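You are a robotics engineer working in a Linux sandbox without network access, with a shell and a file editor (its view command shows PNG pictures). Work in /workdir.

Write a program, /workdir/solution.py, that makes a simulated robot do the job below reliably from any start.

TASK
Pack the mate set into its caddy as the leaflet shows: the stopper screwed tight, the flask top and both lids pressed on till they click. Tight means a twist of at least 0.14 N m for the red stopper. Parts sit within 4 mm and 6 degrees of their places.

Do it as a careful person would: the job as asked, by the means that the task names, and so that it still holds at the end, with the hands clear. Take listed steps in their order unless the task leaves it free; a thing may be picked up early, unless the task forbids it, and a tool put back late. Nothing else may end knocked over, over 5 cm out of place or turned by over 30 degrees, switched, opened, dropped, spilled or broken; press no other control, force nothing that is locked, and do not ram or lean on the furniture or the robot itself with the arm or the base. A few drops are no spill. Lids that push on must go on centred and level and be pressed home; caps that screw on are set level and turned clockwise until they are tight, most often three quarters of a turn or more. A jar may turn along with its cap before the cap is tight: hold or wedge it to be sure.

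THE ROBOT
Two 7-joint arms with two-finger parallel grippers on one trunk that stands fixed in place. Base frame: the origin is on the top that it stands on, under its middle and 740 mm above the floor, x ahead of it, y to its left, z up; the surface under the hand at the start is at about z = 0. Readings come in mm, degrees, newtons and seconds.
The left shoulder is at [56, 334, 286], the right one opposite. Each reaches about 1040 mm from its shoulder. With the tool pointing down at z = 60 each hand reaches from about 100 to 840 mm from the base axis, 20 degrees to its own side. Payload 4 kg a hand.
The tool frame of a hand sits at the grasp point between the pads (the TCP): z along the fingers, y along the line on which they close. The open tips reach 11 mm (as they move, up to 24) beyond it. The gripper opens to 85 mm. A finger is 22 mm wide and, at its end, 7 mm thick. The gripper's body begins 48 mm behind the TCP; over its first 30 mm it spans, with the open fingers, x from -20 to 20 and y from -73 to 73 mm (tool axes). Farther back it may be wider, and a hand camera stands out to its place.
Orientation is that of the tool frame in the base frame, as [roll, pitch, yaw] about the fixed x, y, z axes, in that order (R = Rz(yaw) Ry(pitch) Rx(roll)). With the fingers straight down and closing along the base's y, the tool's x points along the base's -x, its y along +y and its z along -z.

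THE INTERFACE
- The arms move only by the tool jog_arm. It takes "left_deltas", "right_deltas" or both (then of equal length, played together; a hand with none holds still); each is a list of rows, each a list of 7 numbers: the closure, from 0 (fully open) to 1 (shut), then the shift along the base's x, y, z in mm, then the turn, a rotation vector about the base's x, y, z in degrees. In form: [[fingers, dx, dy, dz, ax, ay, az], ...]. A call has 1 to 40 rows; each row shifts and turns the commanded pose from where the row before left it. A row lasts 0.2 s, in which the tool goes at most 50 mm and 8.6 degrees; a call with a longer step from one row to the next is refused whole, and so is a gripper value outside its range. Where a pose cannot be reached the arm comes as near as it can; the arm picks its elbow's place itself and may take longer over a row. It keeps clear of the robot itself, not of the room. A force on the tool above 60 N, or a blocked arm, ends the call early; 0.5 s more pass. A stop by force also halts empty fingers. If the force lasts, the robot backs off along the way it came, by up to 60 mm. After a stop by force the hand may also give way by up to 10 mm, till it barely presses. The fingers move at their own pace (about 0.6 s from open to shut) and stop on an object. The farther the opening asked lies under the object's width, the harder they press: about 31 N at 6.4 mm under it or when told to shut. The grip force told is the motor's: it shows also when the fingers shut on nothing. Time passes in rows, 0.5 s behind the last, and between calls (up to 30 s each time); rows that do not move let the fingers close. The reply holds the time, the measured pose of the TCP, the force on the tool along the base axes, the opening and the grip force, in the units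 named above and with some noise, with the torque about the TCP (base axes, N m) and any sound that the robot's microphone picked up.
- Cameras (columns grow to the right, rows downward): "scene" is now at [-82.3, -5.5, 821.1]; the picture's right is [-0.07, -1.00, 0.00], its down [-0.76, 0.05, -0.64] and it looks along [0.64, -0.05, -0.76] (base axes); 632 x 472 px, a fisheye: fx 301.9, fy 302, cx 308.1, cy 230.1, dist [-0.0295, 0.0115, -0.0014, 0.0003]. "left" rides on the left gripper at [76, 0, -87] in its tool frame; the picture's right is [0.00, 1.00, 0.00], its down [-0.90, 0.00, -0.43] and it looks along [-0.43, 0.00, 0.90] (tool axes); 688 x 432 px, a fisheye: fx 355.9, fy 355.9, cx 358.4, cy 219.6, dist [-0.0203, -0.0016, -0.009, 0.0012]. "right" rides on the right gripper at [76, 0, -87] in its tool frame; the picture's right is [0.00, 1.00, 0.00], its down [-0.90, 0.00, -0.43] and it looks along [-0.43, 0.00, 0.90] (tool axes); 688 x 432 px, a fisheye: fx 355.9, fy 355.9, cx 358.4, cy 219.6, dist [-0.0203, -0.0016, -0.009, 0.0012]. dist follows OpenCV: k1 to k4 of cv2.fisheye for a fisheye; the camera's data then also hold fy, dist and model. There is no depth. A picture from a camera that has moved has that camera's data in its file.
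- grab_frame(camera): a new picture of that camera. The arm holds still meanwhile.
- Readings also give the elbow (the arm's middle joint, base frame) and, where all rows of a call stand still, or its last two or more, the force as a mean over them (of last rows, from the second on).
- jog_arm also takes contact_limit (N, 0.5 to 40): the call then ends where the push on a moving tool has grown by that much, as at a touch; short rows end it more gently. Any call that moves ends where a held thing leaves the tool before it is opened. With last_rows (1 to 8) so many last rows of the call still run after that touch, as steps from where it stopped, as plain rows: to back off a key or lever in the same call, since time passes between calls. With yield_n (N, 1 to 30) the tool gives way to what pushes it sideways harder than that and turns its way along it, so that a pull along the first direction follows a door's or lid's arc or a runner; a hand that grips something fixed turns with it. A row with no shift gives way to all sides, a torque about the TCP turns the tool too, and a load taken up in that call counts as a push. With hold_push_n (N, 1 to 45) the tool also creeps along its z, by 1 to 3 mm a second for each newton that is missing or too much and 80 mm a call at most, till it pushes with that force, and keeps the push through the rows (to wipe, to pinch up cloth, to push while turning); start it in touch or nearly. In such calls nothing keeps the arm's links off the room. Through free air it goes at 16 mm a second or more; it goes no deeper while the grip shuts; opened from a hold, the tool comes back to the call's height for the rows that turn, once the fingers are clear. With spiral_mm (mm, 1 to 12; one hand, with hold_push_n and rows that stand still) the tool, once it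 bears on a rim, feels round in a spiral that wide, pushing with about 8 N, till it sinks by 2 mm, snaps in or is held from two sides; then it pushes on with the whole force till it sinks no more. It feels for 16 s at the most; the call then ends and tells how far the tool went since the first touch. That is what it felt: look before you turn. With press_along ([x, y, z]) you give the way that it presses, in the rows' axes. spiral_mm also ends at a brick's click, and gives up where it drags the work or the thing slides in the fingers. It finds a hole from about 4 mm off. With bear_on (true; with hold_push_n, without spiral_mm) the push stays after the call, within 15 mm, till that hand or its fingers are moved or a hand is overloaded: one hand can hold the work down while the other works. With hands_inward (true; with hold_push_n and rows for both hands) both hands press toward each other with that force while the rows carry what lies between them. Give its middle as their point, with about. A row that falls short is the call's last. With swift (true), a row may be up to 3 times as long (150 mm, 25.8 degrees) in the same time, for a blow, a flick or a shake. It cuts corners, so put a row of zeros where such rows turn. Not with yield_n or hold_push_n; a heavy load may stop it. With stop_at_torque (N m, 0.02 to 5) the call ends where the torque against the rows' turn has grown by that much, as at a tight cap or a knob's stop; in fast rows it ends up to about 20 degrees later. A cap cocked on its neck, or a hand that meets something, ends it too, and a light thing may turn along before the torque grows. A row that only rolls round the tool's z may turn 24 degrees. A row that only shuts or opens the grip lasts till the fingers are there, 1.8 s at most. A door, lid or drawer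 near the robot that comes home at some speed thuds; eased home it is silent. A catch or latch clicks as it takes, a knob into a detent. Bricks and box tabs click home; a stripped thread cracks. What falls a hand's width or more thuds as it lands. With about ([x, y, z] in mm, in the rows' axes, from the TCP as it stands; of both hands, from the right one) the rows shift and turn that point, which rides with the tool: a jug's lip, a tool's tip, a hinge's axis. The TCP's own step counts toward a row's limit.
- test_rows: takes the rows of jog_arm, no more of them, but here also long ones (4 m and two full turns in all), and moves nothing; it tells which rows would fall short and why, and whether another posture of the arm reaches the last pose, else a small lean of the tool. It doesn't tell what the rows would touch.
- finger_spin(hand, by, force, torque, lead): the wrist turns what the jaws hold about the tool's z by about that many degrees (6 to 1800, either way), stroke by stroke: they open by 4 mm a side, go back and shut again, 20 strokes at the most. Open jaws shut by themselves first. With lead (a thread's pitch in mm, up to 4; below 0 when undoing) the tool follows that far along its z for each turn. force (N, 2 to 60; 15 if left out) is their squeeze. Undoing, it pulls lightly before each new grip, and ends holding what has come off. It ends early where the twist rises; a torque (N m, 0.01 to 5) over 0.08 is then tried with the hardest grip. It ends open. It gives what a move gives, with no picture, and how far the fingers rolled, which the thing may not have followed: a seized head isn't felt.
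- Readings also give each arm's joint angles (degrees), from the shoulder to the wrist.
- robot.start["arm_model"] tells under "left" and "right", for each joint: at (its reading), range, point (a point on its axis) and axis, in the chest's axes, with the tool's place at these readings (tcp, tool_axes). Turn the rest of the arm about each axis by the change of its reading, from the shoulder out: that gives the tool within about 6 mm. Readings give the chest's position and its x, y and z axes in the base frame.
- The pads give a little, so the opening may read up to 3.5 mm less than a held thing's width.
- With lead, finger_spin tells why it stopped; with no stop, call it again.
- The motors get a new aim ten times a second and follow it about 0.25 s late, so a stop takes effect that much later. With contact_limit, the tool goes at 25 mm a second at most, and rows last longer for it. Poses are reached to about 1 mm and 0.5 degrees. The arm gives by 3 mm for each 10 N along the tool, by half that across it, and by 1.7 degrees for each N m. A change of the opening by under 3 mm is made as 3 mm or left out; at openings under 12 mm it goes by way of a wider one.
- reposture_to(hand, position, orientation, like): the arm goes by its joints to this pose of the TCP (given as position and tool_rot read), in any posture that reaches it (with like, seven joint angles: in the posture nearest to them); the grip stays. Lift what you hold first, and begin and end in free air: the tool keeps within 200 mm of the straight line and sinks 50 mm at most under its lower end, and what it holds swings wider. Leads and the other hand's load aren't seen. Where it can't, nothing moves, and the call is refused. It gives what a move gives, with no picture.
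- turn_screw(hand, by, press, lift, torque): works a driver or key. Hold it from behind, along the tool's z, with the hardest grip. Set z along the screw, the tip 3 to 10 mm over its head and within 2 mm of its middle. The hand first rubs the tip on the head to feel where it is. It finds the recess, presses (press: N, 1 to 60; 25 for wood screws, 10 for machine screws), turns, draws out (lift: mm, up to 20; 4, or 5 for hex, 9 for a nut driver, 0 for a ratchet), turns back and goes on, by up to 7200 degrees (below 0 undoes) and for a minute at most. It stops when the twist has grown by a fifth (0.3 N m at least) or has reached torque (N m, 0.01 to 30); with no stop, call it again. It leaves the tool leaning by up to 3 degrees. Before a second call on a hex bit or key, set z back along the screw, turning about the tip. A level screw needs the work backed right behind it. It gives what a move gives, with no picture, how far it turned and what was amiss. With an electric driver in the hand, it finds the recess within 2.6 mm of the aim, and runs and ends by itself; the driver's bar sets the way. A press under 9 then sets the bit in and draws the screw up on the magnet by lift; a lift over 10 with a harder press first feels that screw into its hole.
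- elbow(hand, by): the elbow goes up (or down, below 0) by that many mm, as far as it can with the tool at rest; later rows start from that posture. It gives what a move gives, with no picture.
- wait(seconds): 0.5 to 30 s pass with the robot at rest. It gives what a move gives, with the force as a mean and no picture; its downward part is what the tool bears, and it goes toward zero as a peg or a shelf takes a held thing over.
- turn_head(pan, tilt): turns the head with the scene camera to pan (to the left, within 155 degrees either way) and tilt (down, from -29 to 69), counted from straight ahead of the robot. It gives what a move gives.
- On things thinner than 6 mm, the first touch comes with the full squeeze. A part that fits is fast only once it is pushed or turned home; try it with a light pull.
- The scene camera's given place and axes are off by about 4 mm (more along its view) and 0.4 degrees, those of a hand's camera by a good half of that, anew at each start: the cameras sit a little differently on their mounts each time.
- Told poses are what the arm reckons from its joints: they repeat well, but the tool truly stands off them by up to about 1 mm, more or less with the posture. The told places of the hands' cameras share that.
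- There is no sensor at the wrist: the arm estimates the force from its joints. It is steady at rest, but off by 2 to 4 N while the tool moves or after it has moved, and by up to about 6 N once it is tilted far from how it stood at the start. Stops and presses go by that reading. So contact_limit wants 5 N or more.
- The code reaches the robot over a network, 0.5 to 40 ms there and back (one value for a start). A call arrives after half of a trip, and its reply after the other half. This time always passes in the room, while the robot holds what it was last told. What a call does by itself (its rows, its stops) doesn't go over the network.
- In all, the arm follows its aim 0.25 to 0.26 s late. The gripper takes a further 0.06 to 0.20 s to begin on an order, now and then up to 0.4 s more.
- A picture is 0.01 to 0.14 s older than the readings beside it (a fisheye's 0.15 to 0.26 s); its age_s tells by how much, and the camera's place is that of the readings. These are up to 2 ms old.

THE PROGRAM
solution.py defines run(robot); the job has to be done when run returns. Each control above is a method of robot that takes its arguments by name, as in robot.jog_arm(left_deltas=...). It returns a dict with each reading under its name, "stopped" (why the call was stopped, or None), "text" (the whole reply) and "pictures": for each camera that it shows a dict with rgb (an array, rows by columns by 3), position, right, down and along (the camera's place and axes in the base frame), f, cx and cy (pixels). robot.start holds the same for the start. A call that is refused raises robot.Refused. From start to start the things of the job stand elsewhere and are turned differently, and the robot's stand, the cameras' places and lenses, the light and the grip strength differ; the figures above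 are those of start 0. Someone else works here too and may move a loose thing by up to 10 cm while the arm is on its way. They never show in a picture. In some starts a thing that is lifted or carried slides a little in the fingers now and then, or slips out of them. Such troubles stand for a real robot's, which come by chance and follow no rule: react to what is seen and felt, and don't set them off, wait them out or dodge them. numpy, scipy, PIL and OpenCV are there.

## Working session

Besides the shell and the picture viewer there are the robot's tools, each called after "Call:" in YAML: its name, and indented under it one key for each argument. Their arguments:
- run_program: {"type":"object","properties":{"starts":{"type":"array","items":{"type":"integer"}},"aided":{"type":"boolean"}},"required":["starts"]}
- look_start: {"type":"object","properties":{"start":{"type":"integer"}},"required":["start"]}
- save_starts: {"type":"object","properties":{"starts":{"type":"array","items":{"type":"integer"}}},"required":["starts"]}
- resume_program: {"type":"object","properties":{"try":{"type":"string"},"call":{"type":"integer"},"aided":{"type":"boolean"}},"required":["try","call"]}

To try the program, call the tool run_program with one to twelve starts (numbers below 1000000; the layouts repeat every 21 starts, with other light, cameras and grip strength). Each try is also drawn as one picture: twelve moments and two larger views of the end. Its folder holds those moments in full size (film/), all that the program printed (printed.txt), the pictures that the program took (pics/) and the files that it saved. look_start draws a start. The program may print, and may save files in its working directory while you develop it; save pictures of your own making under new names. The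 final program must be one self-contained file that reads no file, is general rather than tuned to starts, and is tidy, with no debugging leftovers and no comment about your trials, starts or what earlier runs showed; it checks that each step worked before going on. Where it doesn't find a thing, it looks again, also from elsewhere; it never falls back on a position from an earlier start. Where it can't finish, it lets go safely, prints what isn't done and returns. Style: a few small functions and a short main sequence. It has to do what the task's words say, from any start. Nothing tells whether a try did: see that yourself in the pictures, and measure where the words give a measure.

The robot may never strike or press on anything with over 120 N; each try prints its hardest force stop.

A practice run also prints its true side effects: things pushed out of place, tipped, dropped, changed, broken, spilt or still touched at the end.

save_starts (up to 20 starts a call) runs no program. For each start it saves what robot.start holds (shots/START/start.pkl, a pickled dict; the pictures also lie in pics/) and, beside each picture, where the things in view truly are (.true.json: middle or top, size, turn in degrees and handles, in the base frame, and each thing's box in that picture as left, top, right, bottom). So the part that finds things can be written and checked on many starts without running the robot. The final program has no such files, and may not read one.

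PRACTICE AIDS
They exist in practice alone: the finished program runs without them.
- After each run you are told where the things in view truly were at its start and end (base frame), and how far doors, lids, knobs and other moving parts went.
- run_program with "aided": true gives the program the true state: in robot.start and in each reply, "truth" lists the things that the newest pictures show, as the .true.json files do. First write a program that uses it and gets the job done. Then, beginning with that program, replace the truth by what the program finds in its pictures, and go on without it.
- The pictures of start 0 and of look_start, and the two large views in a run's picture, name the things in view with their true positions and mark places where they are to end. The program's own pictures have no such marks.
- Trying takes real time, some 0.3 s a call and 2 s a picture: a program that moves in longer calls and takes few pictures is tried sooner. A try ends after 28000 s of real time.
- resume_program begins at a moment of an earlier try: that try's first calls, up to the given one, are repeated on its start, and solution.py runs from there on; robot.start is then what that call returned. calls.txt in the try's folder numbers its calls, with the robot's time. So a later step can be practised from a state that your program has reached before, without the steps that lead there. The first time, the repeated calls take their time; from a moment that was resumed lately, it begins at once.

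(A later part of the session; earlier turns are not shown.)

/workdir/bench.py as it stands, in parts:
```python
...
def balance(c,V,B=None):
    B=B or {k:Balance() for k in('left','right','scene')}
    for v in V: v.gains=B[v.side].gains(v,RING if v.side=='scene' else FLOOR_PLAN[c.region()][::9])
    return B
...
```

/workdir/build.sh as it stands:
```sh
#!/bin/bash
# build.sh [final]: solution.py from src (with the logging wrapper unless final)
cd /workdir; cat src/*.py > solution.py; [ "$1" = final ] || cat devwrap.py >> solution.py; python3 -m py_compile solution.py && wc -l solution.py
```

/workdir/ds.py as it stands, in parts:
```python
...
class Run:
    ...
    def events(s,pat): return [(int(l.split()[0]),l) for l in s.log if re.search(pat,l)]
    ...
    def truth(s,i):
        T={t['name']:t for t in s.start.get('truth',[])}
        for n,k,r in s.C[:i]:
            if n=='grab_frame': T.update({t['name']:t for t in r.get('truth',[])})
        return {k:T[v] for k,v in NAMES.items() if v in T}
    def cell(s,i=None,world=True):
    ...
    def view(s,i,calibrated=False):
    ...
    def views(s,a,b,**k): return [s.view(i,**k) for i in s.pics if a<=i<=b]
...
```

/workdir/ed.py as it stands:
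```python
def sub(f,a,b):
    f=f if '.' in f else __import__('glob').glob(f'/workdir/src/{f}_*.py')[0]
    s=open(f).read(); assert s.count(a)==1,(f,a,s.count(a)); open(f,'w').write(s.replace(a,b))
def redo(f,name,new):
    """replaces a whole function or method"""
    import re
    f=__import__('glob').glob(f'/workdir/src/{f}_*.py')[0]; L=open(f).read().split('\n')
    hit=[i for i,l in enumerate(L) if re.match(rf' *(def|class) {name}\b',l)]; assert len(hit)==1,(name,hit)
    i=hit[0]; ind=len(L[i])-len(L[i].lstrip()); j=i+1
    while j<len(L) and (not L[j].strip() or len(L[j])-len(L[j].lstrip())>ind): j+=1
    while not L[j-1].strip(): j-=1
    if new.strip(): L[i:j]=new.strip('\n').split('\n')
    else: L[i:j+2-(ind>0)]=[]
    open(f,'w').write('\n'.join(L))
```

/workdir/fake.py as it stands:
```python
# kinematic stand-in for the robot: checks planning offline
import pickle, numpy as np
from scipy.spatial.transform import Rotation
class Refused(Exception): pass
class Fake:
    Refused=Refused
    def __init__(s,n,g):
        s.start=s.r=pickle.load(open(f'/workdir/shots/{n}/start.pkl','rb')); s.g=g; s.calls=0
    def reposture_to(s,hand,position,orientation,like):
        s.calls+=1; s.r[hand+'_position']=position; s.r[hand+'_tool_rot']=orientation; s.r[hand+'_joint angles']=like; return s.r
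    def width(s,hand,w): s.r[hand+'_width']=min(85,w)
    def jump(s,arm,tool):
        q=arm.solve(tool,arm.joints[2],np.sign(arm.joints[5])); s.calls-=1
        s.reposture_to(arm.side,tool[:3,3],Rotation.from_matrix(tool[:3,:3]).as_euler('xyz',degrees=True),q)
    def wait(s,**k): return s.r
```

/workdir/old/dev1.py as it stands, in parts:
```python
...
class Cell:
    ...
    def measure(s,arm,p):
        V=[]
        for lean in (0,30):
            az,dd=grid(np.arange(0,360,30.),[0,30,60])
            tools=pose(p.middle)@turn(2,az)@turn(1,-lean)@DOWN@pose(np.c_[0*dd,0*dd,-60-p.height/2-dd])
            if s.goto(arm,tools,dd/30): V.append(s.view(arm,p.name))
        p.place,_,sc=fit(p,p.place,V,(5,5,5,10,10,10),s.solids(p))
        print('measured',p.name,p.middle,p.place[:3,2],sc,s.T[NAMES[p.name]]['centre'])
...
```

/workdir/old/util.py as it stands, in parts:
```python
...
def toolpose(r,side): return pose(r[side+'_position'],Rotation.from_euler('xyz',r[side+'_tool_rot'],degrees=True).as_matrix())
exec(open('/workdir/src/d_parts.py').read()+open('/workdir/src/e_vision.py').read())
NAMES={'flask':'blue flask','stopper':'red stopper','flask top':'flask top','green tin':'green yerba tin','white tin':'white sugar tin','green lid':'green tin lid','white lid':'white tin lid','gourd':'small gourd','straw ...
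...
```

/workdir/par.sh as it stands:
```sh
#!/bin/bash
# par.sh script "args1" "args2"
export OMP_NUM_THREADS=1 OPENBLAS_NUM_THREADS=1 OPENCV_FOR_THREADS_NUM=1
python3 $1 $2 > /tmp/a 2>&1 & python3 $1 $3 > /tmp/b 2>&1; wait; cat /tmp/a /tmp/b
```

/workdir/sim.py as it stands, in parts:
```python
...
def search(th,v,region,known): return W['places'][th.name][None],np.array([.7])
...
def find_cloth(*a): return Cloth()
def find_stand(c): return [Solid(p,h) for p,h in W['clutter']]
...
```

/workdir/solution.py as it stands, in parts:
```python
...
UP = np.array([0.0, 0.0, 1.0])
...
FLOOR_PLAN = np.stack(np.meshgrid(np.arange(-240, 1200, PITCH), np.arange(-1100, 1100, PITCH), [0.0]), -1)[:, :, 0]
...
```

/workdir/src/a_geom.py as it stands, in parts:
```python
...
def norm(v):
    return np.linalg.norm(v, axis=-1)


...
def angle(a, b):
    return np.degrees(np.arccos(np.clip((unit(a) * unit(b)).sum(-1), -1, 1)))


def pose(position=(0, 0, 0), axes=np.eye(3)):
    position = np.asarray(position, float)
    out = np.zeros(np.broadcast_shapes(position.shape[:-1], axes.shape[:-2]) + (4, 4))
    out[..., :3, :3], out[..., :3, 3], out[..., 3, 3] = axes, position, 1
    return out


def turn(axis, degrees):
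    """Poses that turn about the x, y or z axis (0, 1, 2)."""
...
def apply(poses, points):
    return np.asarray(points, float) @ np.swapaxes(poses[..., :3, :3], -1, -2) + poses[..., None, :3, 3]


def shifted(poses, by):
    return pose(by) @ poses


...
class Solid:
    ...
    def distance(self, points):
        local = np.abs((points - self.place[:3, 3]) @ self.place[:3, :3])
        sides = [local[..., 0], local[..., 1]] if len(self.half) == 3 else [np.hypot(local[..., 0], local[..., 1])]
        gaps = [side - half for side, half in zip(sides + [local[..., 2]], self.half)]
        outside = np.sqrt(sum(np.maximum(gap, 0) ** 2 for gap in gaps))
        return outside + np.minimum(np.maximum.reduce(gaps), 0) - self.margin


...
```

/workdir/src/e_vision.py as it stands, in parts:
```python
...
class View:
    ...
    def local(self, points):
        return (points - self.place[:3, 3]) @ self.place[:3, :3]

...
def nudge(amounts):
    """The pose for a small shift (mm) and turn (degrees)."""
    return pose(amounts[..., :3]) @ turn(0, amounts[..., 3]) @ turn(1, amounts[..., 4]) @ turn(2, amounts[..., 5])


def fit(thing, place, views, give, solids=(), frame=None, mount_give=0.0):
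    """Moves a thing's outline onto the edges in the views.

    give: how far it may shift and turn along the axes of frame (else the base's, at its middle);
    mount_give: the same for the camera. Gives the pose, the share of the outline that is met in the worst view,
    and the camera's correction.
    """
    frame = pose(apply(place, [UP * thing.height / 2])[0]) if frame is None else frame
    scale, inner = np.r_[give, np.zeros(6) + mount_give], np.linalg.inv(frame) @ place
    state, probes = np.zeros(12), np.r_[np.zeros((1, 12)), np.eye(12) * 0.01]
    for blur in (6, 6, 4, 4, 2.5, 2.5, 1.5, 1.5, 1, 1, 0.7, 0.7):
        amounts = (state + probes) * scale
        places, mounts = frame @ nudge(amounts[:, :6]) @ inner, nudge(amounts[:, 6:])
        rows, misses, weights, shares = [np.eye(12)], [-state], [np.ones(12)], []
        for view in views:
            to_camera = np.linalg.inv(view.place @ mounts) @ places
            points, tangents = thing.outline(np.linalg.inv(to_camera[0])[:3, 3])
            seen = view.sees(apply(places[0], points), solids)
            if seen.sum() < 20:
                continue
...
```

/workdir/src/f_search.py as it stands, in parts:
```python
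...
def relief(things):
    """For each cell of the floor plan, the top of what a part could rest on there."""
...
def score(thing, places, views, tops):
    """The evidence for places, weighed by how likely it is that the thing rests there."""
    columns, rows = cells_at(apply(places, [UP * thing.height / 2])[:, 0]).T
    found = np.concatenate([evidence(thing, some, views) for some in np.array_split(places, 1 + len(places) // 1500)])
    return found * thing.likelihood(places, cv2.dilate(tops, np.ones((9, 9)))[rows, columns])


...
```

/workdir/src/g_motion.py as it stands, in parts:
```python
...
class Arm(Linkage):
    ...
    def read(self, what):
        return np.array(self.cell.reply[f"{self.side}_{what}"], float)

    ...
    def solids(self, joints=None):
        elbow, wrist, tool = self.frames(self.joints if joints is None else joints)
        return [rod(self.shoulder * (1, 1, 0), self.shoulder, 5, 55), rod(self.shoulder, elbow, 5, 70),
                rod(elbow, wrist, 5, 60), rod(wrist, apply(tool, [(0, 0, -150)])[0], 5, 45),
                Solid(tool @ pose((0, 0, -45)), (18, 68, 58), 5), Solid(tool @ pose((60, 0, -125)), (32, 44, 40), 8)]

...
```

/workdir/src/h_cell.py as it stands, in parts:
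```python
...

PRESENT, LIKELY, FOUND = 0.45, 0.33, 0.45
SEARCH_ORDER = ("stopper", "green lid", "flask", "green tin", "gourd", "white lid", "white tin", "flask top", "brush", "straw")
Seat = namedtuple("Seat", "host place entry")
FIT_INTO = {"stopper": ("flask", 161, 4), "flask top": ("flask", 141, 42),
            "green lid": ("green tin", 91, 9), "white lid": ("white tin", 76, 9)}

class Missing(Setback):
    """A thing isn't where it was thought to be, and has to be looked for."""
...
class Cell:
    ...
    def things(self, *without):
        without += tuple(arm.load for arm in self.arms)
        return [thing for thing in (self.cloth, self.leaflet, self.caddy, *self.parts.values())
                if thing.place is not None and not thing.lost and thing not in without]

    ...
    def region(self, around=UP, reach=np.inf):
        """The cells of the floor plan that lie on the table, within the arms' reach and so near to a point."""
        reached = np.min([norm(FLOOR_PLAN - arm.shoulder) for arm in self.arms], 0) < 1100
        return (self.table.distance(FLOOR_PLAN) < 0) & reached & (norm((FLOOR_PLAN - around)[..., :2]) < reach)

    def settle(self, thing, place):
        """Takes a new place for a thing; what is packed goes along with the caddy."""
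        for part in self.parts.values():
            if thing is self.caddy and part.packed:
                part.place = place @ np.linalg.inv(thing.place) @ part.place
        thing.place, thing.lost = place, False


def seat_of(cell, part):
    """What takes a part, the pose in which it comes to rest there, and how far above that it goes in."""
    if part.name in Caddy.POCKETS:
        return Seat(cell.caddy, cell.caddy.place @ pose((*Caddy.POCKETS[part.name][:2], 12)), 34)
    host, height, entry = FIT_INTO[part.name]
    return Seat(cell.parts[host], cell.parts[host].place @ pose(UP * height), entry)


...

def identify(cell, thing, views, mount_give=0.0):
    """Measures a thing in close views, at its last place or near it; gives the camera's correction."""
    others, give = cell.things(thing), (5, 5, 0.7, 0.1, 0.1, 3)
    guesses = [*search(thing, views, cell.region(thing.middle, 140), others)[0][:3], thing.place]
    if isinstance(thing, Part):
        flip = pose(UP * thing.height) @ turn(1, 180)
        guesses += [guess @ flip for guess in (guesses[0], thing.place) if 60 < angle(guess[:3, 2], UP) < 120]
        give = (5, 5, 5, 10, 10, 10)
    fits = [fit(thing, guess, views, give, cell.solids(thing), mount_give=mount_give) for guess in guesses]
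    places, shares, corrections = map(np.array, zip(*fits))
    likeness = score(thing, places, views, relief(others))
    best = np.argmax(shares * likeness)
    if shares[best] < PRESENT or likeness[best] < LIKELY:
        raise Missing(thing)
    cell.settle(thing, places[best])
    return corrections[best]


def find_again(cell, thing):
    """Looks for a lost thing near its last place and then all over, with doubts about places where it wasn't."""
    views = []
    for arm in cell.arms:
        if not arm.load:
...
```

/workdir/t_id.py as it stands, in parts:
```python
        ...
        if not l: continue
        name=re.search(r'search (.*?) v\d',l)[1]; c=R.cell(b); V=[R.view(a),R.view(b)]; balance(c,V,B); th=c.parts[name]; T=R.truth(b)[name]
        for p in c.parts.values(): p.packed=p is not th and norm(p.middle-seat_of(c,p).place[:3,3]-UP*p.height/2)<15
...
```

View /workdir/v/a.png

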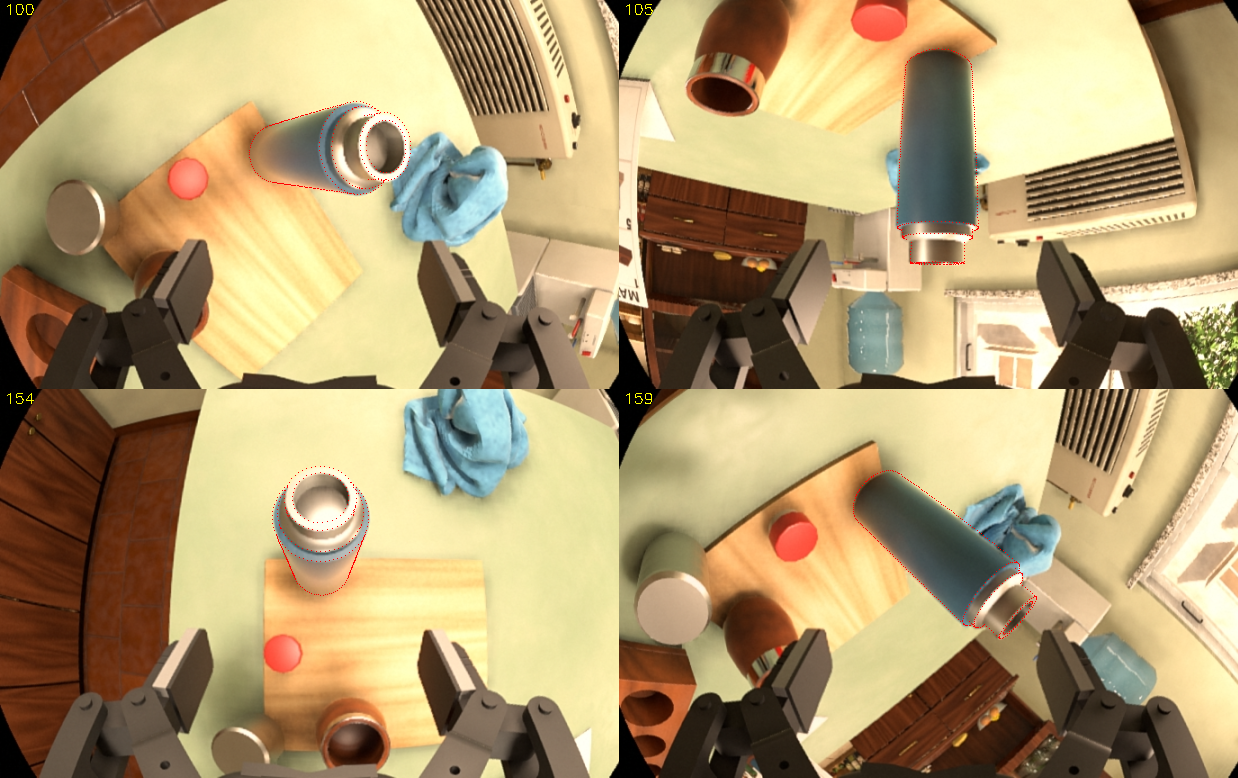

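```bash
cd /workdir; python3 - <<'E'
exec(open('bench.py').read())
R=Run('020_start9'); c0=R.cell(); V0=R.views(0,R.surveyed); B=balance(c0,V0); cloth=find_cloth(c0.table.distance(FLOOR_PLAN)<0,V0)
print([(s.place[:2,3],s.half) for s in c0.clutter],[(s.place[:2,3],s.half) for s in cloth.solids()])
for a,b in ((100,105),(154,159)):
    c=R.cell(b); c.cloth=cloth; c.clutter=find_stand(c); V=[R.view(a),R.view(b)]; balance(c,V,B); th=c.parts['flask']; T=R.truth(b)['flask']
    others=c.things(th); P,S=search(th,V,c.region(th.middle,140),others); print(S.round(2).tolist())
    for g in [*P,th.place,shifted(th.place,(5,-6,-3))]:
        pl,sh,_=fit(th,g,V,(5,5,5,10,10,10),c.solids(th)); pl2,sh2,_=fit(th,pl,V,(5,5,5,10,10,10),c.solids(th))
        print(apply(g,[UP*82.5])[0]-T['centre'],round(angle(g[:3,2],UP)),apply(pl,[UP*82.5])[0]-T['centre'],round(sh,2),round(sh2,2),score(th,pl[None],V,relief(others)).round(2).tolist())
E
```

```text
[(array([1054.8,   65.1]), array([58.2, 24. , 45. ])), (array([1037.5,   37.7]), array([ 56.4,  24.3, 115. ])), (array([242.4,  97.3]), array([52., 14., 38.]))] [(array([1110.,   22.]), array([100.,  76.,  45.])), (array([1092. ,   29.7]), array([ 55. ,  71.2, 115. ]))]
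[0.41, 0.36, 0.35, 0.35]
[ 1.9 -2.4 -6.2] 2 [-0.6 -0.7  0. ] 0.74 0.73 [0.35]
[ 25.6 -22.1 -53.9] 99 [ 24.9 -22.9 -51.6] 0.36 0.32 [0.35]
[ 43.5 -44.  -58.4] 89 [ 44.1 -44.7 -60. ] 0.36 0.36 [0.34]
[ 66.5 -58.6 -58.5] 94 [ 63.6 -53.2 -56.2] 0.29 0.29 [0.31]
[0. 0. 0.] 0 [-0.6 -0.7  0. ] 0.73 0.73 [0.35]
[ 5. -6. -3.] 0 [ 1.3 -2.6 -0.6] 0.44 0.74 [0.37]
[0.4, 0.33, 0.32, 0.32]
[ 5.2 -1.8 -8.5] 3 [ 2.5 -3.5 -6.7] 0.34 0.45 [0.36]
[ 19.2 -52.8  -9.2] 1 [ 17.6 -51.5  -9.9] 0.17 0.18 [0.32]
[  8.9 -28.8 -53.2] 86 [  8.1 -31.8 -50.9] 0.28 0.24 [0.29]
[ 11.  -25.3  -4.4] 6 [  7.4 -22.2  -3.6] 0.2 0.2 [0.3]
[0. 0. 0.] 0 [-0.4 -1.  -0. ] 0.74 0.74 [0.44]
[ 5. -6. -3.] 0 [ 0.8 -4.1 -1.5] 0.29 0.26 [0.4]
```

```bash
cd /workdir; cat > t_fit.py <<'E'
exec(open('bench.py').read())
src=open('src/e_vision.py').read(); src=src[src.index('def fit('):]
def variant(blurs):
    g=dict(globals()); exec(src.replace('(6, 6, 4, 4, 2.5, 2.5, 1.5, 1.5, 1, 1, 0.7, 0.7)',blurs),g); return g['fit']
F={'now':fit,'12':variant('(12, 12, 9, 6, 6, 4, 4, 2.5, 2.5, 1.5, 1.5, 1, 1, 0.7, 0.7)'),'18':variant('(18,14,12, 9, 6, 6, 4, 4, 2.5, 2.5, 1.5, 1.5, 1, 1, 0.7, 0.7)')}
dice=np.random.default_rng(0); res={}
for n in sorted(os.listdir('keep'))[int(sys.argv[1])::2]:
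    R=Run(n); ins=[i for i in R.pics if 'inspect' in R.ctx[i]]
    for a,b in zip(ins[::2],ins[1::2]):
        l=next((l for i,l in R.events(r'  search ') if i==b),None)
        if not l: continue
        name=re.search(r'search (.*?) v\d',l)[1]; c=R.cell(b); c.clutter=[]; V=[R.view(a),R.view(b)]; th=c.parts[name]; T=R.truth(b)[name]
        true,sh,_=fit(th,th.place,V,(5,5,5,10,10,10),c.solids(th))
        if sh<.6 or norm(apply(true,[UP*th.height/2])[0]-T['centre'])>5: continue
        mid=pose(apply(true,[UP*th.height/2])[0])
        for k in range(6):
            g=mid@nudge(dice.normal(0,1,6)*(4,4,4,3,3,3))@np.linalg.inv(mid)@true
            for key,f in F.items():
                p,s,_=f(th,g,V,(5,5,5,10,10,10),c.solids(th)); res.setdefault(name,{}).setdefault(key,[]).append(s>sh-.06)
for name,r in res.items(): print(name,len(r['now']),{k:round(float(np.mean(v)),2) for k,v in r.items()})
E
time ./par.sh t_fit.py 0 1
```

```text
flask 30 {'now': 0.3, '12': 0.67, '18': 0.77}
stopper 24 {'now': 0.75, '12': 1.0, '18': 1.0}
flask top 18 {'now': 0.94, '12': 1.0, '18': 1.0}
white tin 36 {'now': 0.78, '12': 1.0, '18': 1.0}
green tin 18 {'now': 0.5, '12': 0.83, '18': 0.89}
green lid 24 {'now': 0.54, '12': 0.62, '18': 0.75}
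white lid 6 {'now': 1.0, '12': 1.0, '18': 1.0}
gourd 6 {'now': 0.33, '12': 1.0, '18': 1.0}
straw 6 {'now': 0.5, '12': 0.83, '18': 0.83}
brush 6 {'now': 0.33, '12': 0.67, '18': 1.0}
stopper 12 {'now': 0.83, '12': 1.0, '18': 1.0}
flask top 12 {'now': 0.75, '12': 1.0, '18': 1.0}
white tin 12 {'now': 0.5, '12': 0.92, '18': 1.0}
green tin 12 {'now': 0.17, '12': 0.5, '18': 0.75}
green lid 18 {'now': 1.0, '12': 1.0, '18': 1.0}
white lid 6 {'now': 0.83, '12': 1.0, '18': 1.0}
gourd 6 {'now': 0.33, '12': 0.5, '18': 1.0}
straw 6 {'now': 0.33, '12': 0.67, '18': 0.67}
brush 6 {'now': 0.33, '12': 0.83, '18': 0.83}
flask 30 {'now': 0.27, '12': 0.47, '18': 0.67}
real	1m36.788s
user	2m51.767s
sys	0m0.387s
```

```bash
cd /workdir; python3 - <<'E'
exec(open('/workdir/ed.py').read())
sub('e','''    for blur in (6, 6, 4, 4, 2.5, 2.5, 1.5, 1.5, 1, 1, 0.7, 0.7):
''','''    widest = max(1.3 * max(give[:3]) * view.focal[0] / norm(view.local(frame[:3, 3])) for view in views)
    for blur in np.geomspace(np.clip(widest, 6, 20), 0.65, 14):
''')
E
cat > t_fit.py <<'E'
exec(open('bench.py').read())
def multi(th,g,V,give,solids,n=4):
    best=fit(th,g,V,give,solids); dice=np.random.default_rng(1)
    for k in range(n):
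        mid=pose(apply(best[0],[UP*th.height/2])[0])
        best=max(best,fit(th,mid@nudge(dice.normal(0,.5,6)*(5,5,5,4,4,4))@np.linalg.inv(mid)@best[0],V,give,solids),key=lambda r:r[1])
    return best
F={'now':fit,'again':lambda th,g,*a: fit(th,fit(th,g,*a)[0],*a),'multi':multi}
dice=np.random.default_rng(0); res={}
for n in sorted(os.listdir('keep'))[int(sys.argv[1])::2]:
    R=Run(n); ins=[i for i in R.pics if 'inspect' in R.ctx[i]]
    for a,b in zip(ins[::2],ins[1::2]):
        l=next((l for i,l in R.events(r'  search ') if i==b),None)
        if not l: continue
        name=re.search(r'search (.*?) v\d',l)[1]; c=R.cell(b); c.clutter=[]; V=[R.view(a),R.view(b)]; th=c.parts[name]; T=R.truth(b)[name]
        true,sh,_=multi(th,th.place,V,(5,5,5,10,10,10),c.solids(th))
        if sh<.6 or norm(apply(true,[UP*th.height/2])[0]-T['centre'])>5: continue
        mid=pose(apply(true,[UP*th.height/2])[0]); res.setdefault(name,{}).setdefault('stay',[]).append(fit(th,true,V,(5,5,5,10,10,10),c.solids(th))[1]>sh-.06)
        for k in range(3):
            g=mid@nudge(dice.normal(0,1,6)*(4,4,4,3,3,3))@np.linalg.inv(mid)@true
            for key,f in F.items():
                p,s,_=f(th,g,V,(5,5,5,10,10,10),c.solids(th)); res.setdefault(name,{}).setdefault(key,[]).append(s>sh-.06)
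for name,r in res.items(): print(name,len(r['now']),{k:round(float(np.mean(v)),2) for k,v in r.items()})
E
time ./par.sh t_fit.py 0 1
```

```text
flask 15 {'stay': 1.0, 'now': 0.2, 'again': 0.27, 'multi': 0.87}
stopper 12 {'stay': 1.0, 'now': 1.0, 'again': 1.0, 'multi': 1.0}
flask top 9 {'stay': 1.0, 'now': 1.0, 'again': 1.0, 'multi': 1.0}
white tin 18 {'stay': 1.0, 'now': 0.89, 'again': 0.89, 'multi': 0.94}
green tin 9 {'stay': 1.0, 'now': 0.89, 'again': 1.0, 'multi': 1.0}
green lid 12 {'stay': 0.75, 'now': 0.75, 'again': 0.75, 'multi': 0.92}
white lid 3 {'stay': 1.0, 'now': 1.0, 'again': 1.0, 'multi': 1.0}
gourd 3 {'stay': 1.0, 'now': 1.0, 'again': 1.0, 'multi': 1.0}
straw 3 {'stay': 1.0, 'now': 0.67, 'again': 1.0, 'multi': 1.0}
brush 3 {'stay': 1.0, 'now': 0.67, 'again': 1.0, 'multi': 1.0}
stopper 9 {'stay': 1.0, 'now': 1.0, 'again': 1.0, 'multi': 1.0}
flask top 6 {'stay': 1.0, 'now': 1.0, 'again': 1.0, 'multi': 1.0}
white tin 6 {'stay': 1.0, 'now': 0.83, 'again': 1.0, 'multi': 1.0}
green tin 6 {'stay': 1.0, 'now': 0.33, 'again': 0.67, 'multi': 1.0}
green lid 9 {'stay': 1.0, 'now': 1.0, 'again': 1.0, 'multi': 1.0}
white lid 3 {'stay': 1.0, 'now': 1.0, 'again': 1.0, 'multi': 1.0}
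gourd 3 {'stay': 1.0, 'now': 0.67, 'again': 1.0, 'multi': 1.0}
straw 3 {'stay': 1.0, 'now': 0.33, 'again': 0.67, 'multi': 0.67}
brush 3 {'stay': 1.0, 'now': 0.67, 'again': 1.0, 'multi': 1.0}
flask 15 {'stay': 1.0, 'now': 0.53, 'again': 0.93, 'multi': 1.0}
real	2m11.008s
user	3m52.492s
sys	0m0.291s
```

```bash
cd /workdir; python3 - <<'E'
exec(open('/workdir/ed.py').read())
redo('h','identify','''
def identify(cell, thing, views, mount_give=0.0):
    """Measures a thing in close views, at its last place or near it; gives the camera's correction."""
    def measured(guess):
        place, share, correction = fit(thing, guess, views, give, cell.solids(thing), mount_give=mount_give)
        return Measure(share * score(thing, place[None], views, tops)[0] * (share > PRESENT - 0.2), place, correction)

    others, give = cell.things(thing), np.array([5, 5, 0.7, 0.1, 0.1, 3])
    tops, guesses = relief(others), [*search(thing, views, cell.region(thing.middle, 140), others)[0][:3], thing.place]
    if isinstance(thing, Part):
        flip, give = pose(UP * thing.height) @ turn(1, 180), np.array([5, 5, 5, 10, 10, 10])
        guesses += [guess @ flip for guess in (guesses[0], thing.place) if 60 < angle(guess[:3, 2], UP) < 120]
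    best = max(map(measured, guesses), key=lambda measure: measure.merit)
    for stir in np.random.default_rng(0).normal(0, 2.5, (6, 6)) * (give > 2):
        pivot = pose(apply(best.place, [UP * thing.height / 2])[0])
        other = measured(pivot @ nudge(stir) @ np.linalg.inv(pivot) @ best.place)
        best = other if other.merit > 1.04 * best.merit else best
    if best.merit < CONVINCING:
        raise Missing(thing)
    cell.settle(thing, best.place)
    return best.correction
''')
sub('h',' * (share > PRESENT - 0.2)','')
sub('h','PRESENT, LIKELY, FOUND = 0.45, 0.33, 0.45','PRESENT, LIKELY, FOUND, CONVINCING = 0.45, 0.33, 0.45, 0.23')
sub('h','''Seat = namedtuple("Seat", "host place entry")
''','''Seat = namedtuple("Seat", "host place entry")
Measure = namedtuple("Measure", "merit place correction")
''')
E
cat > t_id.py <<'E'
# identify on the recorded inspect views
exec(open('bench.py').read())
for n in sorted(os.listdir('keep'))[int(sys.argv[1])::2]:
    if not n.startswith(sys.argv[2]): continue
    R=Run(n); c0=R.cell(); V0=R.views(0,R.surveyed); B=balance(c0,V0); out=[]; cloth=find_cloth(c0.table.distance(FLOOR_PLAN)<0,V0)
    ins=[i for i in R.pics if 'inspect' in R.ctx[i]]
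    for a,b in zip(ins[::2],ins[1::2]):
        l=next((l for i,l in R.events(r'  search ') if i==b),None)
        if not l: continue
        name=re.search(r'search (.*?) v\d',l)[1]; c=R.cell(b); c.cloth=cloth; c.clutter=find_stand(c0); V=[R.view(a),R.view(b)]; balance(c,V,B); th=c.parts[name]; T=R.truth(b)[name]
        for p in c.parts.values(): p.packed=p is not th and norm(p.middle-seat_of(c,p).place[:3,3]-UP*p.height/2)<15
        th.place=shifted(th.place,(5,-5,3))
        try:
            identify(c,th,V); m=fit(th,th.place,V,(1,)*6,c.solids(th))[1]*score(th,th.place[None],V,relief(c.things(th)))[0]
            o=f"{m:.2f} e{norm(th.middle-T['centre']):.0f}"+(f" T{angle(th.place[:3,2],UP):.0f}/{T['tilt']}" if abs(angle(th.place[:3,2],UP)-T['tilt'])>3 else '')
        except Missing: o='MISS'
        out.append(f"{name[:1]+name.split()[-1][:3]}@{b} {o}".replace('0.','.'))
    print(n[4:],' | '.join(out),flush=True)
E
time ./par.sh t_id.py "0 020" "1 020"
```

```text
start0 ffla@116 .43 e2 | ssto@153 .40 e1 | ssto@257 .37 e2
start13 ffla@106 .42 e0 | ssto@139 .56 e2 | ftop@214 .51 e1 | wtin@256 .56 e2 | gtin@294 .40 e1 | glid@328 .55 e1 | wlid@368 .62 e0 | ggou@408 .47 e1 | sstr@441 .46 e1 | bbru@476 .59 e0
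start2 ffla@101 .33 e1 | ffla@117 .38 e0 | ssto@156 .54 e2 | ftop@238 .49 e1 | wtin@284 .52 e1 | wtin@305 .54 e1 | wtin@328 .51 e1 | wtin@340 .51 e1
start4 ffla@100 .48 e1 | ssto@133 .58 e2 | ftop@198 .55 e0 | wtin@249 .47 e1 | gtin@285 .33 e0 | gtin@300 .34 e0 | glid@332 .46 e1 | glid@364 .55 e1 | glid@397 MISS | glid@421 MISS
start1 ffla@102 .38 e2 | ffla@117 .58 e2 | ffla@125 .62 e1 | ssto@165 .63 e2 | ftop@229 .51 e2 | wtin@279 .58 e2 | gtin@317 .41 e2 | glid@353 .58 e1 | wlid@397 .53 e1 | ggou@447 .43 e2 | sstr@480 .44 e2 | bbru@517 .58 e2
start15 ffla@98 .51 e1 | ffla@130 .56 e1 | ssto@168 .36 e1 | ssto@273 .45 e1
start3 ffla@91 .39 e1 | ssto@125 .57 e3 | ftop@200 MISS | ftop@218 MISS | ftop@235 .53 e1 | wtin@284 .46 e0 | gtin@327 .44 e1 | glid@364 .50 e1 | glid@377 .56 e1
start9 ffla@105 .25 e1 | ffla@124 MISS | ffla@142 MISS | ffla@159 .31 e1
real	1m45.263s
user	3m19.178s
sys	0m0.755s
```

```bash
cd /workdir; sed -i 's/0.45, 0.33, 0.45, 0.23/0.45, 0.33, 0.45, 0.22/' src/h_cell.py; OMP_NUM_THREADS=1 python3 sim.py 4 | tail -2; ./build.sh; rm -rf old/src_021a; cp -r src old/src_025; free -m | head -2
```

```text
The mate set is packed.
clock 772 real 20 cpu 20 calls 446 pics 87 MB 143
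1721 solution.py
               total        used        free      shared  buff/cache   available
Mem:            3984         339        3436          13         431        3644
```

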